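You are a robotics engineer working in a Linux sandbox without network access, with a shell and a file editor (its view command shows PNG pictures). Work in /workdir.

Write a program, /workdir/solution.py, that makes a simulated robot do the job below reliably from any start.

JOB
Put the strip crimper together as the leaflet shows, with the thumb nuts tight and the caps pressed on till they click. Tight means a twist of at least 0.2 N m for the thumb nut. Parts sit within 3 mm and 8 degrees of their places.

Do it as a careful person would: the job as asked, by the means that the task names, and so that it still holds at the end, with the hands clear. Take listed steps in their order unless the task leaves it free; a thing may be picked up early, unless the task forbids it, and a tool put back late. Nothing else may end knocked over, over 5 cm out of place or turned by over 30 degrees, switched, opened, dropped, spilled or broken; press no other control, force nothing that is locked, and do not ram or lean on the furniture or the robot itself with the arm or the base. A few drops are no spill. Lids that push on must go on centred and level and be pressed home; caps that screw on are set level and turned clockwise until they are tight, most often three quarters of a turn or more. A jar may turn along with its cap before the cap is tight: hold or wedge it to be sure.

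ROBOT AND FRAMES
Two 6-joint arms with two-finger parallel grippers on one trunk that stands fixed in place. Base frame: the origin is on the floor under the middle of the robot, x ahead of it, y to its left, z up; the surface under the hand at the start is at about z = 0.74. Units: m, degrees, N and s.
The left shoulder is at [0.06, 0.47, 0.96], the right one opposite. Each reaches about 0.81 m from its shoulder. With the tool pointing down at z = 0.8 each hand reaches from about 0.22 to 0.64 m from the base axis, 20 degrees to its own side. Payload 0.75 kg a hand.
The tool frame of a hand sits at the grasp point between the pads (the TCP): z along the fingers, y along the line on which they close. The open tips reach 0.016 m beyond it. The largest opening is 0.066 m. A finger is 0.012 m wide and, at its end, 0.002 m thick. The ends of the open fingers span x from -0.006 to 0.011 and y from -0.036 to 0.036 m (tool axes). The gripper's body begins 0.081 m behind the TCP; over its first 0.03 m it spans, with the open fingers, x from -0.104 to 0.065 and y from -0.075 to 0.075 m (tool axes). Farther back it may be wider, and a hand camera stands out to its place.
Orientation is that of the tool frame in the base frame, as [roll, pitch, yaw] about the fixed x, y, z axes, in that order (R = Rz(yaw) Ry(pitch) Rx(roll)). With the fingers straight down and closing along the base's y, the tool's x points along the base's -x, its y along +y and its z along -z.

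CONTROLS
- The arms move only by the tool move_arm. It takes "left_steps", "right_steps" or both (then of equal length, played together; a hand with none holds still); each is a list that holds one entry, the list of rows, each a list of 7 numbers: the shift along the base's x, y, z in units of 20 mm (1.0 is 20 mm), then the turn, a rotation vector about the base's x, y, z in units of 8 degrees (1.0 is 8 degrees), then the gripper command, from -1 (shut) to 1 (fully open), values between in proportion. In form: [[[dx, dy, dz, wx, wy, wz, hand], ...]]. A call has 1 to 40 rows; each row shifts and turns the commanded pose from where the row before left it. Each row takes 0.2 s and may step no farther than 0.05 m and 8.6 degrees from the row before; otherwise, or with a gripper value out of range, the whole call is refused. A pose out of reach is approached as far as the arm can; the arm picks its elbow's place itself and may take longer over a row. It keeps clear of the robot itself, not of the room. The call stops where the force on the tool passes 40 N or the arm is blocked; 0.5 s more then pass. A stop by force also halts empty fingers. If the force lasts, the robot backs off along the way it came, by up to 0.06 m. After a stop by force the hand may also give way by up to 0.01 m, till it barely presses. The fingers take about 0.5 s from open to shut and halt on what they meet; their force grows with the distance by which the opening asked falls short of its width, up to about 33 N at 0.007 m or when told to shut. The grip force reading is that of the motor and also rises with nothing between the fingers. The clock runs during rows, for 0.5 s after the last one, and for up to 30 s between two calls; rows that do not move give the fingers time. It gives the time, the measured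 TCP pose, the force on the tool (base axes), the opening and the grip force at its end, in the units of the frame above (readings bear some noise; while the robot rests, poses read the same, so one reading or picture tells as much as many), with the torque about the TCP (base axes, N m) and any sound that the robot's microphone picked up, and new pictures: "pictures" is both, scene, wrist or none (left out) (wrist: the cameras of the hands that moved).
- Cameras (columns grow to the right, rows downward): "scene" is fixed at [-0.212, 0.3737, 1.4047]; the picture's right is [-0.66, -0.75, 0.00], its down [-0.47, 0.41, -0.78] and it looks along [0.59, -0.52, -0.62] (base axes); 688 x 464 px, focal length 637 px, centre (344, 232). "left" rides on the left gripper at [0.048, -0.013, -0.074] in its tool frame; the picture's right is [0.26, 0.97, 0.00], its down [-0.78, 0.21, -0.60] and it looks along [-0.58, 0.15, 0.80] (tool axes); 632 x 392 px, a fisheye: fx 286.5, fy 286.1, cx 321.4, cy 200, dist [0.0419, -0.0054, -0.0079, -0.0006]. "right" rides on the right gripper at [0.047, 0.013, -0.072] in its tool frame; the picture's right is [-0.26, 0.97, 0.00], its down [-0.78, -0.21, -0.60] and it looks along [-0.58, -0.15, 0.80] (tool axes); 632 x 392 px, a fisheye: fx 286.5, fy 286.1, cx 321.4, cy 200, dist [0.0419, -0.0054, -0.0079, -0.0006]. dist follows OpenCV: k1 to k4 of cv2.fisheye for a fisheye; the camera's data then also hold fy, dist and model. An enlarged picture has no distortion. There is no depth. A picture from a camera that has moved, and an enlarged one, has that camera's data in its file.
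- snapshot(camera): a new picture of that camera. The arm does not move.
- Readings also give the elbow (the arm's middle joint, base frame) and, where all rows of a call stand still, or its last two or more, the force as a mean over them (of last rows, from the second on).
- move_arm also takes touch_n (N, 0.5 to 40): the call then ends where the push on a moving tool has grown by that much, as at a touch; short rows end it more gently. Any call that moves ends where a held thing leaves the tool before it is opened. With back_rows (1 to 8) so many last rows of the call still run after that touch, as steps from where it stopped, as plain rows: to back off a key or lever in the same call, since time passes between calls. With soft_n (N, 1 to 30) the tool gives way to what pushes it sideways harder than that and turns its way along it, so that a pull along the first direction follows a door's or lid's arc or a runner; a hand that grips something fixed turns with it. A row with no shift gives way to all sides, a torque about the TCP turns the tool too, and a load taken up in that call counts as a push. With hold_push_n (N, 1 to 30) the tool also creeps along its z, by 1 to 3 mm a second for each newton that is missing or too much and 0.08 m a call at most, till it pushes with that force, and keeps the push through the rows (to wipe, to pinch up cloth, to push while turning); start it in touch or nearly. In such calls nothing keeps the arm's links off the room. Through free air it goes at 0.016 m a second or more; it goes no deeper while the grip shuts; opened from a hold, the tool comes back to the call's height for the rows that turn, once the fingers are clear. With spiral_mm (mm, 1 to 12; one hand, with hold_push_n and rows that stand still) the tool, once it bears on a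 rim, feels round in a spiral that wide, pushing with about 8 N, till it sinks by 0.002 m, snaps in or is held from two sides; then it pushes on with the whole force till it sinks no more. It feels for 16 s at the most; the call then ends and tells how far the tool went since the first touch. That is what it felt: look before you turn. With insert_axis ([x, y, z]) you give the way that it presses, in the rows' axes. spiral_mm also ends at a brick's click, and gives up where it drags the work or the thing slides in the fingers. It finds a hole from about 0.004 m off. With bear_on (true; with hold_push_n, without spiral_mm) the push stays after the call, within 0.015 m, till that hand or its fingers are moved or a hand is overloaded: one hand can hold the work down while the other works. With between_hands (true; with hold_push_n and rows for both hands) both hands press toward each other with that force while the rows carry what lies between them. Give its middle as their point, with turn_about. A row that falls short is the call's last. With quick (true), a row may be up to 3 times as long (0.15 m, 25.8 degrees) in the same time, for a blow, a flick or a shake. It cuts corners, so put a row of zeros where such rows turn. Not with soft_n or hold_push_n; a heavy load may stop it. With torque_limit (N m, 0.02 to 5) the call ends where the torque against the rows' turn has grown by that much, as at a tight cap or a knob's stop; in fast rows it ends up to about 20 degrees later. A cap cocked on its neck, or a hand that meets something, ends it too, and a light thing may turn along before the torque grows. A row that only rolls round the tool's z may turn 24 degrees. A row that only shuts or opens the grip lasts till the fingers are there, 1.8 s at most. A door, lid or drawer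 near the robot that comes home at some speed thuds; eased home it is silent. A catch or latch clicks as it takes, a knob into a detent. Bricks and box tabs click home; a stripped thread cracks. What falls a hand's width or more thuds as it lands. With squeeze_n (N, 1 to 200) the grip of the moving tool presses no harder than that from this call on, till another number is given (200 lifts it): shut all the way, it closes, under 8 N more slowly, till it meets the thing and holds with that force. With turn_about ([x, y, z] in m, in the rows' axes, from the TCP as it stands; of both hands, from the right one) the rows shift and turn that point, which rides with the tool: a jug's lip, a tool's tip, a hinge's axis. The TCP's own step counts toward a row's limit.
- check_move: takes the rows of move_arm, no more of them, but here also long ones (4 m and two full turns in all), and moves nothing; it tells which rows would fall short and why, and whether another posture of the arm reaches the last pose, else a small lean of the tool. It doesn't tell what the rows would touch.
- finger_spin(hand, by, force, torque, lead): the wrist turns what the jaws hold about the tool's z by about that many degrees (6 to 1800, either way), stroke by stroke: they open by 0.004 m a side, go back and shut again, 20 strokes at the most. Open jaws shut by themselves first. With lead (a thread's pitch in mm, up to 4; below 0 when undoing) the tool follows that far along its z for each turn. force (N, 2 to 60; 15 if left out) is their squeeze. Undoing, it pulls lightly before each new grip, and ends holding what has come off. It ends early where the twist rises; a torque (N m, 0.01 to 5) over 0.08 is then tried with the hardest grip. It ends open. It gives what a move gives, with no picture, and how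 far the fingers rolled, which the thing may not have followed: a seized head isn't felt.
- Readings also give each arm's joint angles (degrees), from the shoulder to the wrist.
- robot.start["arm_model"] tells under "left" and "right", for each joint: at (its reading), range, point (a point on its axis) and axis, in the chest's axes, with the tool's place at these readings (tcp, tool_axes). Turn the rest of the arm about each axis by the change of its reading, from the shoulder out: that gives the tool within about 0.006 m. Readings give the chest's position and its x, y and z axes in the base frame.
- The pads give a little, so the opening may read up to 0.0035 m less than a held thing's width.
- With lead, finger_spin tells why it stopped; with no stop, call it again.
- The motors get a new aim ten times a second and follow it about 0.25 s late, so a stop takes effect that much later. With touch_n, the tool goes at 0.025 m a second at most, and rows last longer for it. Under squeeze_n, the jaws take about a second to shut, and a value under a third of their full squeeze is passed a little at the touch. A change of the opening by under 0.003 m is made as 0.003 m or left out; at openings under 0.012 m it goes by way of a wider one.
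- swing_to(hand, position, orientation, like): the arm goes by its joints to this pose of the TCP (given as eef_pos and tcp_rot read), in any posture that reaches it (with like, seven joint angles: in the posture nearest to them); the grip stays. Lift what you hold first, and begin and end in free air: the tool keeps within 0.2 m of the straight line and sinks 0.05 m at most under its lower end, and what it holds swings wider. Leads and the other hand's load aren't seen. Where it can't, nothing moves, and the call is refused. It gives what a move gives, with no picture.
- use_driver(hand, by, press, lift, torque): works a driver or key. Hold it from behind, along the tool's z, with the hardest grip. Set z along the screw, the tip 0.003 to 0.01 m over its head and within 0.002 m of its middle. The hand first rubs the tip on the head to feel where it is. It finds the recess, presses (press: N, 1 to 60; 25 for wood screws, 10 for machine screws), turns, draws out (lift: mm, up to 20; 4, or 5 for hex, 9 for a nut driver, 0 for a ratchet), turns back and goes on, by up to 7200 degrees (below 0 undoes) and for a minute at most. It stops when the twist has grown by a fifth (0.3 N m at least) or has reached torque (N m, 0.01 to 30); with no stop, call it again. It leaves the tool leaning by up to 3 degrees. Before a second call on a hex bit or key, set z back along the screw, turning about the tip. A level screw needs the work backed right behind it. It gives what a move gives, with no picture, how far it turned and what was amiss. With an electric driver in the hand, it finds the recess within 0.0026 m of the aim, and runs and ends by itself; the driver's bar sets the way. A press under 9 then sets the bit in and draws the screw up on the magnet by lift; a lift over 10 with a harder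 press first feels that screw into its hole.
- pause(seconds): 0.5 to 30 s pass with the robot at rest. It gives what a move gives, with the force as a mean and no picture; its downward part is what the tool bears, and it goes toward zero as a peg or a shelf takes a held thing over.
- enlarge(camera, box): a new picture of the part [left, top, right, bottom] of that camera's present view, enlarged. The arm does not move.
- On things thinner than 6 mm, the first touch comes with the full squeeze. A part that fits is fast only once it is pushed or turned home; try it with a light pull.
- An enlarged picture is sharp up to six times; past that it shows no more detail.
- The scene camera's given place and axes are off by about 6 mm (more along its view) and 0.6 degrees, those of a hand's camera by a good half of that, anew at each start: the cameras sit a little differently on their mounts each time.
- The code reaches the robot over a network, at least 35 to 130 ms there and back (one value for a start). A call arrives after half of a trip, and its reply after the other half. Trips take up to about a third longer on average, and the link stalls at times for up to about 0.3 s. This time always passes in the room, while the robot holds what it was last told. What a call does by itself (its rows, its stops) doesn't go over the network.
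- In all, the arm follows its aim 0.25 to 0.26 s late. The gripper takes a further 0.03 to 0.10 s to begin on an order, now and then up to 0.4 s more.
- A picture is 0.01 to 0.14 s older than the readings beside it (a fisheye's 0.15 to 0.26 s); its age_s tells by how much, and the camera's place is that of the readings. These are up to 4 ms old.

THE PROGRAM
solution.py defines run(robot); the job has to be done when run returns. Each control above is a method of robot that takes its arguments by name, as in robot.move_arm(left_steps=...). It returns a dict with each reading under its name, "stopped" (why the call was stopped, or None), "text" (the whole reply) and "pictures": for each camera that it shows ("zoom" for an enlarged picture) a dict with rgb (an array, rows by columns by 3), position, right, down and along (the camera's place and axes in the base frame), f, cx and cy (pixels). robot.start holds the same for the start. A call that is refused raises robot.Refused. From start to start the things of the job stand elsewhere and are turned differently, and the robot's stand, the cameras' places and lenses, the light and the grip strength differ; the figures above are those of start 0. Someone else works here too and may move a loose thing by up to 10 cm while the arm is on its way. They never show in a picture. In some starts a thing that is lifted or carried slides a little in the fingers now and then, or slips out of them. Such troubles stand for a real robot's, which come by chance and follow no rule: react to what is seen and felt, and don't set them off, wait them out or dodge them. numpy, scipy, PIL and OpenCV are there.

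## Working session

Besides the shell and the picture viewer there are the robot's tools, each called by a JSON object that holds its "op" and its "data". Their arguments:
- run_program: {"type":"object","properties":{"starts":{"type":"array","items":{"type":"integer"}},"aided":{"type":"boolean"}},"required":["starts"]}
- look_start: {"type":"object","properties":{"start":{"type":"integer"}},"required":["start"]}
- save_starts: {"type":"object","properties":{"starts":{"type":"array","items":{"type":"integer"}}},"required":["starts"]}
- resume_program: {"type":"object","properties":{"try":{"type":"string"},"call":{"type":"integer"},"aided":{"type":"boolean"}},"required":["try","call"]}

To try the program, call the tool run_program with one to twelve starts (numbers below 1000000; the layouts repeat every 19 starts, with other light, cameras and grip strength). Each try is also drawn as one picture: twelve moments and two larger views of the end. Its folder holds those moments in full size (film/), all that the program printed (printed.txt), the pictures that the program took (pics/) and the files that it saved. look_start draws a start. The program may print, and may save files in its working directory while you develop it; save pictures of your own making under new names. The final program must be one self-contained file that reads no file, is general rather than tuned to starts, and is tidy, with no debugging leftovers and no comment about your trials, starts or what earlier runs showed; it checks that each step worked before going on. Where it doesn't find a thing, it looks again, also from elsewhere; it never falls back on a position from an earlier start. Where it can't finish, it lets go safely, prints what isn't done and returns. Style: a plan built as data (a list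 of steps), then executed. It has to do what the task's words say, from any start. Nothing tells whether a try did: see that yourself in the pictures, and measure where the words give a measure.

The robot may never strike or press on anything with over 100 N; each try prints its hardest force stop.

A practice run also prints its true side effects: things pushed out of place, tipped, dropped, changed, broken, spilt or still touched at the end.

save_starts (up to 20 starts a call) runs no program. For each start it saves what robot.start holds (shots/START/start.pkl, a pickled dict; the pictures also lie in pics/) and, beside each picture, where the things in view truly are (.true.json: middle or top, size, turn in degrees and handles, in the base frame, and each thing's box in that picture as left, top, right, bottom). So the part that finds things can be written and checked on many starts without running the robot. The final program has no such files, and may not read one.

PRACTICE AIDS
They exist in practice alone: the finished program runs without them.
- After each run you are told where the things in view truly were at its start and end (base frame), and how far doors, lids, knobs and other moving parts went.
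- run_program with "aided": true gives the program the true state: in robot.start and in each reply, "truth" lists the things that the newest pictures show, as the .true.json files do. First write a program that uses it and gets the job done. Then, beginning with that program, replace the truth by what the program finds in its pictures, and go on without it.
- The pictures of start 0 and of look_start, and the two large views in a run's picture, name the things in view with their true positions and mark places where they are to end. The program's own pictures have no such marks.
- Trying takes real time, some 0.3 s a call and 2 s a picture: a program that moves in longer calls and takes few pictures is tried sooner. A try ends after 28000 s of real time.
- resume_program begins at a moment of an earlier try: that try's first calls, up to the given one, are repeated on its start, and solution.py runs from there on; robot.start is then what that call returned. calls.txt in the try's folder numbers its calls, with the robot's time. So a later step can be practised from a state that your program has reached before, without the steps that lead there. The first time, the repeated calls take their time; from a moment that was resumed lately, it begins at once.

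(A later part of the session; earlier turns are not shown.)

{"op": "run_program", "data": {"starts": [0,5,16,1,3,7,8,15]}}

```text
start 0: the program ran to its end; ended at 1304 s after 1042 calls; force stops 6, the hardest at 51 N; side effects: cr nut0 is still touched; cr nut1 is still touched; picture: runs/017_start0/film.png
truly, at the start (base frame, m): crimper base middle [0.406, -0.259, 0.784], turned 20.0 degrees; steel bush middle [0.455, -0.065, 0.761], turned -90.0 degrees; bronze collar middle [0.305, -0.065, 0.748], turned -90.0 degrees; spacer sleeve middle [0.348, 0.04, 0.761], turned -151.0 degrees; guide roller middle [0.344, 0.198, 0.755], turned 31.0 degrees; bronze collar middle [0.305, -0.445, 0.748], turned -90.0 degrees; spacer sleeve middle [0.305, -0.497, 0.761], turned -90.0 degrees; guide roller middle [0.271, -0.604, 0.759], turned -167.0 degrees; plain fluted roller middle [0.38, -0.055, 0.756], turned -90.0 degrees; driving roller middle [0.372, -0.455, 0.767], turned -90.0 degrees; bridge plate middle [0.46, -0.525, 0.756], turned -90.0 degrees; turning knob middle [0.365, -0.593, 0.754], turned -17.0 degrees; guide cap middle [0.261, 0.039, 0.75], turned -29.0 degrees; guide cap middle [0.313, -0.681, 0.746], turned 174.0 degrees; thumb nut middle [0.291, 0.193, 0.747], turned 144.0 degrees; thumb nut middle [0.401, 0.002, 0.751], turned -63.0 degrees
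truly, at the end (base frame, m): crimper base middle [0.406, -0.259, 0.784], turned 20.0 degrees; steel bush middle [0.378, -0.246, 0.773], turned -89.0 degrees; bronze collar middle [0.419, -0.231, 0.76], turned -31.0 degrees; spacer sleeve middle [0.471, -0.212, 0.773], turned -171.0 degrees; guide roller middle [0.441, -0.286, 0.771], turned -39.0 degrees; spacer sleeve middle [0.325, -0.265, 0.773], turned -21.0 degrees; guide roller middle [0.396, -0.302, 0.771], turned -138.0 degrees; plain fluted roller middle [0.377, -0.246, 0.777], turned -71.0 degrees; driving roller middle [0.419, -0.231, 0.788], turned -19.0 degrees; bridge plate middle [0.398, -0.238, 0.793], turned 20.0 degrees; turning knob middle [0.365, -0.593, 0.754], turned -17.0 degrees; guide cap middle [0.441, -0.286, 0.793], turned -41.0 degrees; guide cap middle [0.396, -0.302, 0.793], turned -147.0 degrees; thumb nut middle [0.383, -0.243, 0.823], turned -155.0 degrees; thumb nut middle [0.378, -0.245, 0.809], turned -1.0 degrees; thumb nut middle [0.374, -0.144, 0.747], turned 17.0 degrees
CRASH Trouble(Trouble('the right arm was stopped: stopped in row 3 (right hand): the force on the tool pas

start 5: the program ran to its end; ended at 874 s after 585 calls; force stops 0; side effects: none; picture: runs/017_start5/film.png
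truly, at the start (base frame, m): crimper base middle [0.324, -0.247, 0.784], turned -50.0 degrees; steel bush middle [0.455, -0.065, 0.761], turned -90.0 degrees; bronze collar middle [0.305, -0.065, 0.748], turned -90.0 degrees; spacer sleeve middle [0.348, 0.211, 0.757], turned -102.0 degrees; guide roller middle [0.41, 0.195, 0.755], turned 71.0 degrees; bronze collar middle [0.295, -0.441, 0.748], turned -89.0 degrees; spacer sleeve middle [0.296, -0.493, 0.761], turned -89.0 degrees; guide roller middle [0.318, -0.533, 0.759], turned 159.0 degrees; plain fluted roller middle [0.38, -0.055, 0.756], turned -90.0 degrees; driving roller middle [0.362, -0.449, 0.767], turned -89.0 degrees; bridge plate middle [0.451, -0.518, 0.756], turned -89.0 degrees; turning knob middle [0.391, -0.715, 0.75], turned -4.0 degrees; guide cap middle [0.388, 0.006, 0.75], turned -29.0 degrees; guide cap middle [0.408, -0.607, 0.75], turned -150.0 degrees; thumb nut middle [0.348, 0.033, 0.751], turned 112.0 degrees; thumb nut middle [0.373, 0.115, 0.751], turned -54.0 degrees
truly, at the end (base frame, m): crimper base middle [0.325, -0.247, 0.784], turned -50.0 degrees; bronze collar middle [0.355, -0.25, 0.76], turned 149.0 degrees; spacer sleeve middle [0.391, -0.293, 0.773], turned 177.0 degrees; guide roller middle [0.311, -0.29, 0.771], turned -50.0 degrees; bronze collar middle [0.327, -0.217, 0.76], turned 61.0 degrees; spacer sleeve middle [0.291, -0.174, 0.773], turned 11.0 degrees; guide roller middle [0.281, -0.254, 0.771], turned -62.0 degrees; plain fluted roller middle [0.327, -0.217, 0.777], turned -40.0 degrees; driving roller middle [0.356, -0.25, 0.788], turned -69.0 degrees; bridge plate middle [0.342, -0.234, 0.793], turned -50.0 degrees; turning knob middle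 [0.391, -0.715, 0.75], turned -4.0 degrees; guide cap middle [0.311, -0.29, 0.793], turned 160.0 degrees; guide cap middle [0.28, -0.254, 0.793], turned 10.0 degrees; thumb nut middle [0.327, -0.217, 0.809], turned -94.0 degrees; thumb nut middle [0.373, 0.115, 0.751], turned -54.0 degrees; thumb nut middle [0.465, 0.075, 0.751], turned 169.0 degrees
CRASH Trouble(Trouble('the right hand cannot reach [ 0.33 -0.22  0.86]'))

start 16: the program ran to its end; ended at 1805 s after 1047 calls; force stops 6, the hardest at 43 N; side effects: cr nut0 is still touched; cr nut1 is still touched; picture: runs/017_start16/film.png
truly, at the start (base frame, m): crimper base middle [0.446, -0.309, 0.784], turned 103.0 degrees; steel bush middle [0.491, -0.122, 0.761], turned -90.0 degrees; bronze collar middle [0.341, -0.124, 0.748], turned -90.0 degrees; spacer sleeve middle [0.377, 0.03, 0.761], turned -41.0 degrees; guide roller middle [0.312, 0.0, 0.759], turned 102.0 degrees; bronze collar middle [0.355, -0.495, 0.748], turned -90.0 degrees; spacer sleeve middle [0.355, -0.547, 0.761], turned -90.0 degrees; guide roller middle [0.38, -0.622, 0.759], turned 86.0 degrees; plain fluted roller middle [0.415, -0.113, 0.756], turned -90.0 degrees; driving roller middle [0.422, -0.505, 0.767], turned -90.0 degrees; bridge plate middle [0.51, -0.575, 0.756], turned -90.0 degrees; turning knob middle [0.341, -0.741, 0.75], turned -173.0 degrees; guide cap middle [0.447, 0.151, 0.746], turned 126.0 degrees; guide cap middle [0.518, -0.736, 0.746], turned -168.0 degrees; thumb nut middle [0.39, -0.049, 0.751], turned -93.0 degrees; thumb nut middle [0.302, -0.043, 0.751], turned -13.0 degrees
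truly, at the end (base frame, m): crimper base middle [0.446, -0.309, 0.784], turned 103.0 degrees; bronze collar middle [0.42, -0.293, 0.76], turned -90.0 degrees; spacer sleeve middle [0.407, -0.238, 0.773], turned 3.0 degrees; guide roller middle [0.478, -0.278, 0.771], turned 56.0 degrees; guide roller middle [0.488, -0.324, 0.771], turned 120.0 degrees; plain fluted roller middle [0.429, -0.336, 0.777], turned 173.0 degrees; driving roller middle [0.42, -0.293, 0.788], turned -102.0 degrees; bridge plate middle [0.425, -0.315, 0.793], turned 103.0 degrees; turning knob middle [0.341, -0.741, 0.75], turned -173.0 degrees; guide cap middle [0.478, -0.278, 0.793], turned 30.0 degrees; guide cap middle [0.488, -0.324, 0.793], turned -84.0 degrees; thumb nut middle [0.442, -0.39, 0.809], turned -90.0 degrees; thumb nut middle [0.444, -0.391, 0.823], turned 178.0 degrees; thumb nut middle [0.429, -0.336, 0.807], turned 68.0 degrees; axle cap middle [0.314, -0.562, 0.751], turned -52.0 degrees; cream roller tray middle [0.43, -0.575, 0.746], turned -90.0 degrees
CRASH Trouble(Trouble('the right arm was stopped: stopped in row 2 (right hand): the force on the tool pas

start 1: the program ran to its end; ended at 1501 s after 1242 calls; force stops 6, the hardest at 50 N; side effects: cr nut0 is still touched; picture: runs/017_start1/film.png
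truly, at the start (base frame, m): crimper base middle [0.381, -0.162, 0.784], turned -135.0 degrees; steel bush middle [0.502, 0.034, 0.761], turned -89.0 degrees; bronze collar middle [0.352, 0.032, 0.748], turned -89.0 degrees; spacer sleeve middle [0.316, 0.199, 0.761], turned -167.0 degrees; guide roller middle [0.311, 0.129, 0.759], turned 145.0 degrees; bronze collar middle [0.355, -0.345, 0.748], turned -90.0 degrees; spacer sleeve middle [0.355, -0.397, 0.761], turned -90.0 degrees; guide roller middle [0.32, -0.526, 0.759], turned -74.0 degrees; plain fluted roller middle [0.427, 0.043, 0.756], turned -89.0 degrees; driving roller middle [0.422, -0.355, 0.767], turned -90.0 degrees; bridge plate middle [0.51, -0.425, 0.756], turned -90.0 degrees; turning knob middle [0.414, -0.445, 0.754], turned -48.0 degrees; guide cap middle [0.388, 0.107, 0.75], turned 68.0 degrees; guide cap middle [0.41, -0.507, 0.75], turned -131.0 degrees; thumb nut middle [0.385, 0.159, 0.751], turned 11.0 degrees; thumb nut middle [0.319, 0.28, 0.747], turned 73.0 degrees
truly, at the end (base frame, m): crimper base middle [0.381, -0.162, 0.784], turned -135.0 degrees; steel bush middle [0.412, -0.163, 0.773], turned -124.0 degrees; bronze collar middle [0.381, -0.194, 0.76], turned -155.0 degrees; spacer sleeve middle [0.341, -0.233, 0.773], turned 118.0 degrees; guide roller middle [0.337, -0.152, 0.771], turned 148.0 degrees; guide roller middle [0.371, -0.119, 0.771], turned 10.0 degrees; plain fluted roller middle [0.411, -0.163, 0.777], turned -135.0 degrees; driving roller middle [0.381, -0.193, 0.788], turned -85.0 degrees; bridge plate middle [0.396, -0.178, 0.793], turned -135.0 degrees; turning knob middle [0.414, -0.445, 0.754], turned -48.0 degrees; guide cap middle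 [0.338, -0.152, 0.793], turned 32.0 degrees; guide cap middle [0.371, -0.119, 0.793], turned -47.0 degrees; thumb nut middle [0.412, -0.159, 0.823], turned 149.0 degrees; thumb nut middle [0.296, -0.079, 0.747], turned -66.0 degrees; thumb nut middle [0.412, -0.163, 0.808], turned 43.0 degrees; axle cap middle [0.407, -0.592, 0.747], turned 78.0 degrees
CRASH Trouble(Trouble('the right arm was stopped: stopped in row 2 (right hand): the force on the tool pas

start 3: the program ran to its end; ended at 1042 s after 718 calls; force stops 0; side effects: none; picture: runs/017_start3/film.png
truly, at the start (base frame, m): crimper base middle [0.435, -0.255, 0.784], turned -56.0 degrees; bronze collar middle [0.405, -0.065, 0.748], turned -90.0 degrees; spacer sleeve middle [0.31, 0.035, 0.757], turned 145.0 degrees; guide roller middle [0.308, 0.079, 0.755], turned -166.0 degrees; bronze collar middle [0.405, -0.445, 0.748], turned -90.0 degrees; spacer sleeve middle [0.405, -0.497, 0.761], turned -90.0 degrees; guide roller middle [0.366, -0.596, 0.759], turned -15.0 degrees; plain fluted roller middle [0.48, -0.055, 0.756], turned -90.0 degrees; driving roller middle [0.472, -0.455, 0.767], turned -90.0 degrees; bridge plate middle [0.56, -0.525, 0.756], turned -90.0 degrees; turning knob middle [0.472, -0.535, 0.754], turned -90.0 degrees; guide cap middle [0.321, 0.18, 0.746], turned 46.0 degrees; guide cap middle [0.381, -0.541, 0.75], turned -36.0 degrees; thumb nut middle [0.419, 0.106, 0.751], turned 176.0 degrees; thumb nut middle [0.419, 0.045, 0.751], turned -7.0 degrees; thumb nut middle [0.561, 0.165, 0.747], turned 69.0 degrees
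truly, at the end (base frame, m): crimper base middle [0.435, -0.255, 0.784], turned -56.0 degrees; bronze collar middle [0.466, -0.26, 0.76], turned 164.0 degrees; spacer sleeve middle [0.497, -0.307, 0.773], turned 88.0 degrees; guide roller middle [0.418, -0.296, 0.771], turned 78.0 degrees; bronze collar middle [0.441, -0.224, 0.76], turned 4.0 degrees; spacer sleeve middle [0.41, -0.178, 0.773], turned -6.0 degrees; guide roller middle [0.391, -0.257, 0.771], turned -38.0 degrees; plain fluted roller middle [0.441, -0.225, 0.777], turned -26.0 degrees; driving roller middle [0.466, -0.26, 0.788], turned -75.0 degrees; bridge plate middle [0.454, -0.243, 0.793], turned -56.0 degrees; turning knob middle [0.472, -0.535, 0.754], turned -90.0 degrees; guide cap middle [0.417, -0.295, 0.793], turned -110.0 degrees; guide cap middle [0.391, -0.257, 0.793], turned -44.0 degrees; thumb nut middle [0.419, 0.106, 0.751], turned 176.0 degrees; thumb nut middle [0.441, -0.224, 0.808], turned 104.0 degrees; thumb nut middle [0.561, 0.165, 0.747], turned 69.0 degrees
CRASH Trouble(Trouble('the right hand cannot reach [ 0.45 -0.22  0.86]'))

start 7: the program ran to its end; ended at 1279 s after 891 calls; force stops 5, the hardest at 49 N; side effects: cr nut1 is still touched; cr nut2 is still touched; picture: runs/017_start7/film.png
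truly, at the start (base frame, m): crimper base middle [0.381, -0.215, 0.784], turned 157.0 degrees; steel bush middle [0.486, -0.04, 0.761], turned -95.0 degrees; bronze collar middle [0.337, -0.028, 0.748], turned -95.0 degrees; spacer sleeve middle [0.371, 0.049, 0.761], turned 68.0 degrees; guide roller middle [0.445, 0.139, 0.759], turned 75.0 degrees; bronze collar middle [0.347, -0.396, 0.748], turned -90.0 degrees; spacer sleeve middle [0.347, -0.448, 0.761], turned -90.0 degrees; guide roller middle [0.309, -0.483, 0.759], turned -19.0 degrees; plain fluted roller middle [0.412, -0.024, 0.756], turned -95.0 degrees; driving roller middle [0.414, -0.406, 0.767], turned -90.0 degrees; bridge plate middle [0.502, -0.476, 0.756], turned -90.0 degrees; turning knob middle [0.414, -0.486, 0.754], turned -90.0 degrees; guide cap middle [0.431, 0.049, 0.75], turned -122.0 degrees; guide cap middle [0.436, -0.642, 0.746], turned 3.0 degrees; thumb nut middle [0.359, 0.248, 0.747], turned 11.0 degrees; thumb nut middle [0.297, 0.259, 0.747], turned 85.0 degrees
truly, at the end (base frame, m): crimper base middle [0.38, -0.215, 0.784], turned 157.0 degrees; bronze collar middle [0.352, -0.227, 0.76], turned -87.0 degrees; spacer sleeve middle [0.3, -0.205, 0.773], turned 37.0 degrees; guide roller middle [0.374, -0.171, 0.771], turned 31.0 degrees; bronze collar middle [0.391, -0.244, 0.76], turned -62.0 degrees; guide roller middle [0.417, -0.189, 0.771], turned 28.0 degrees; plain fluted roller middle [0.392, -0.244, 0.777], turned -153.0 degrees; driving roller middle [0.352, -0.227, 0.788], turned -63.0 degrees; bridge plate middle [0.372, -0.235, 0.793], turned 156.0 degrees; turning knob middle [0.417, -0.491, 0.754], turned -90.0 degrees; guide cap middle [0.374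, -0.171, 0.793], turned -85.0 degrees; guide cap middle [0.417, -0.19, 0.793], turned 91.0 degrees; thumb nut middle [0.359, 0.248, 0.747], turned 11.0 degrees; thumb nut middle [0.392, -0.24, 0.823], turned -168.0 degrees; thumb nut middle [0.392, -0.244, 0.809], turned -144.0 degrees; axle cap middle [0.438, -0.595, 0.751], turned -147.0 degrees
CRASH Trouble(Trouble('the right arm was stopped: stopped in row 3 (right hand): the force on the tool pas

start 8: the program ran to its end; ended at 1103 s after 794 calls; force stops 2, the hardest at 40 N; side effects: cr nut0 is still touched; cr nut2 is still touched; picture: runs/017_start8/film.png
truly, at the start (base frame, m): crimper base middle [0.378, -0.286, 0.784], turned 166.0 degrees; steel bush middle [0.494, -0.064, 0.761], turned -88.0 degrees; bronze collar middle [0.344, -0.07, 0.748], turned -88.0 degrees; spacer sleeve middle [0.301, -0.007, 0.761], turned -141.0 degrees; guide roller middle [0.384, 0.18, 0.755], turned 90.0 degrees; bronze collar middle [0.355, -0.445, 0.748], turned -90.0 degrees; spacer sleeve middle [0.355, -0.497, 0.761], turned -90.0 degrees; guide roller middle [0.419, -0.52, 0.759], turned 142.0 degrees; plain fluted roller middle [0.419, -0.057, 0.756], turned -88.0 degrees; driving roller middle [0.422, -0.455, 0.767], turned -90.0 degrees; bridge plate middle [0.51, -0.525, 0.756], turned -90.0 degrees; turning knob middle [0.411, -0.734, 0.75], turned 176.0 degrees; guide cap middle [0.328, 0.124, 0.75], turned 16.0 degrees; guide cap middle [0.421, -0.575, 0.75], turned -9.0 degrees; thumb nut middle [0.381, 0.07, 0.751], turned 162.0 degrees; thumb nut middle [0.384, 0.116, 0.751], turned -13.0 degrees
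truly, at the end (base frame, m): crimper base middle [0.377, -0.287, 0.784], turned 165.0 degrees; bronze collar middle [0.35, -0.302, 0.76], turned -142.0 degrees; spacer sleeve middle [0.296, -0.288, 0.773], turned 164.0 degrees; guide roller middle [0.363, -0.244, 0.771], turned 45.0 degrees; bronze collar middle [0.393, -0.313, 0.76], turned -55.0 degrees; spacer sleeve middle [0.446, -0.328, 0.773], turned -85.0 degrees; guide roller middle [0.409, -0.256, 0.771], turned -172.0 degrees; plain fluted roller middle [0.392, -0.314, 0.777], turned -125.0 degrees; driving roller middle [0.35, -0.303, 0.788], turned -55.0 degrees; bridge plate middle [0.371, -0.308, 0.793], turned 165.0 degrees; turning knob middle [0.411, -0.734, 0.75], turned 176.0 degrees; guide cap middle [0.364, -0.244, 0.793], turned -29.0 degrees; guide cap middle [0.409, -0.256, 0.793], turned 82.0 degrees; thumb nut middle [0.392, -0.313, 0.81], turned 158.0 degrees; thumb nut middle [0.353, -0.164, 0.747], turned -106.0 degrees; thumb nut middle [0.392, -0.313, 0.824], turned 90.0 degrees
CRASH Trouble(Trouble('the right arm was stopped: stopped in row 2 (right hand): the force on the tool pas

start 15: the program ran to its end; ended at 1596 s after 1116 calls; force stops 5, the hardest at 52 N; side effects: cr nut1 is still touched; cr nut2 is still touched; picture: runs/017_start15/film.png
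truly, at the start (base frame, m): crimper base middle [0.369, -0.215, 0.784], turned -5.0 degrees; steel bush middle [0.522, -0.029, 0.761], turned -87.0 degrees; bronze collar middle [0.372, -0.036, 0.748], turned -87.0 degrees; spacer sleeve middle [0.397, 0.14, 0.761], turned -91.0 degrees; guide roller middle [0.381, 0.036, 0.759], turned 34.0 degrees; bronze collar middle [0.34, -0.379, 0.748], turned -88.0 degrees; spacer sleeve middle [0.341, -0.431, 0.761], turned -88.0 degrees; guide roller middle [0.306, -0.465, 0.759], turned 128.0 degrees; plain fluted roller middle [0.446, -0.022, 0.756], turned -87.0 degrees; driving roller middle [0.407, -0.387, 0.767], turned -88.0 degrees; bridge plate middle [0.497, -0.455, 0.756], turned -88.0 degrees; turning knob middle [0.409, -0.467, 0.754], turned -88.0 degrees; guide cap middle [0.345, 0.203, 0.746], turned 66.0 degrees; guide cap middle [0.391, -0.546, 0.75], turned -64.0 degrees; thumb nut middle [0.345, 0.124, 0.751], turned -164.0 degrees; thumb nut middle [0.435, 0.154, 0.751], turned -10.0 degrees
truly, at the end (base frame, m): crimper base middle [0.366, -0.219, 0.784], turned -2.0 degrees; bronze collar middle [0.388, -0.198, 0.76], turned -48.0 degrees; spacer sleeve middle [0.445, -0.2, 0.773], turned -145.0 degrees; guide roller middle [0.389, -0.258, 0.771], turned -27.0 degrees; bronze collar middle [0.345, -0.197, 0.76], turned -59.0 degrees; spacer sleeve middle [0.289, -0.195, 0.773], turned -9.0 degrees; guide roller middle [0.342, -0.256, 0.771], turned 127.0 degrees; plain fluted roller middle [0.346, -0.197, 0.777], turned -72.0 degrees; driving roller middle [0.389, -0.198, 0.788], turned -82.0 degrees; bridge plate middle [0.367, -0.198, 0.793], turned -2.0 degrees; turning knob middle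 [0.409, -0.467, 0.754], turned -88.0 degrees; guide cap middle [0.388, -0.258, 0.793], turned -83.0 degrees; guide cap middle [0.342, -0.256, 0.793], turned -45.0 degrees; thumb nut middle [0.345, -0.196, 0.807], turned 32.0 degrees; thumb nut middle [0.288, -0.19, 0.823], turned 173.0 degrees; thumb nut middle [0.289, -0.195, 0.809], turned -132.0 degrees
CRASH Trouble(Trouble('the right arm was stopped: stopped in row 2 (right hand): the force on the tool pas
```

```bash
cd /workdir; wc -l src/*.py; cat lg.sh
```

```text
   94 src/1_head.py
  163 src/2_vision.py
  171 src/3_shapes.py
  236 src/4_arm.py
   91 src/5_calib.py
  127 src/6_detect.py
  576 src/7_job.py
 1458 total
#!/bin/bash
grep -v -E "^[0-9]+ [0-9]+s    " /workdir/runs/$1/log.txt | awk -v a=${2:-0} -v b=${3:-99999} '!($1 ~ /^[0-9]+$/) || ($1>=a && $1<=b)' | sed -E 's/ +/ /g; s/\[ /[/g; s/ \]/]/g' | cut -c1-${W:-150}
```

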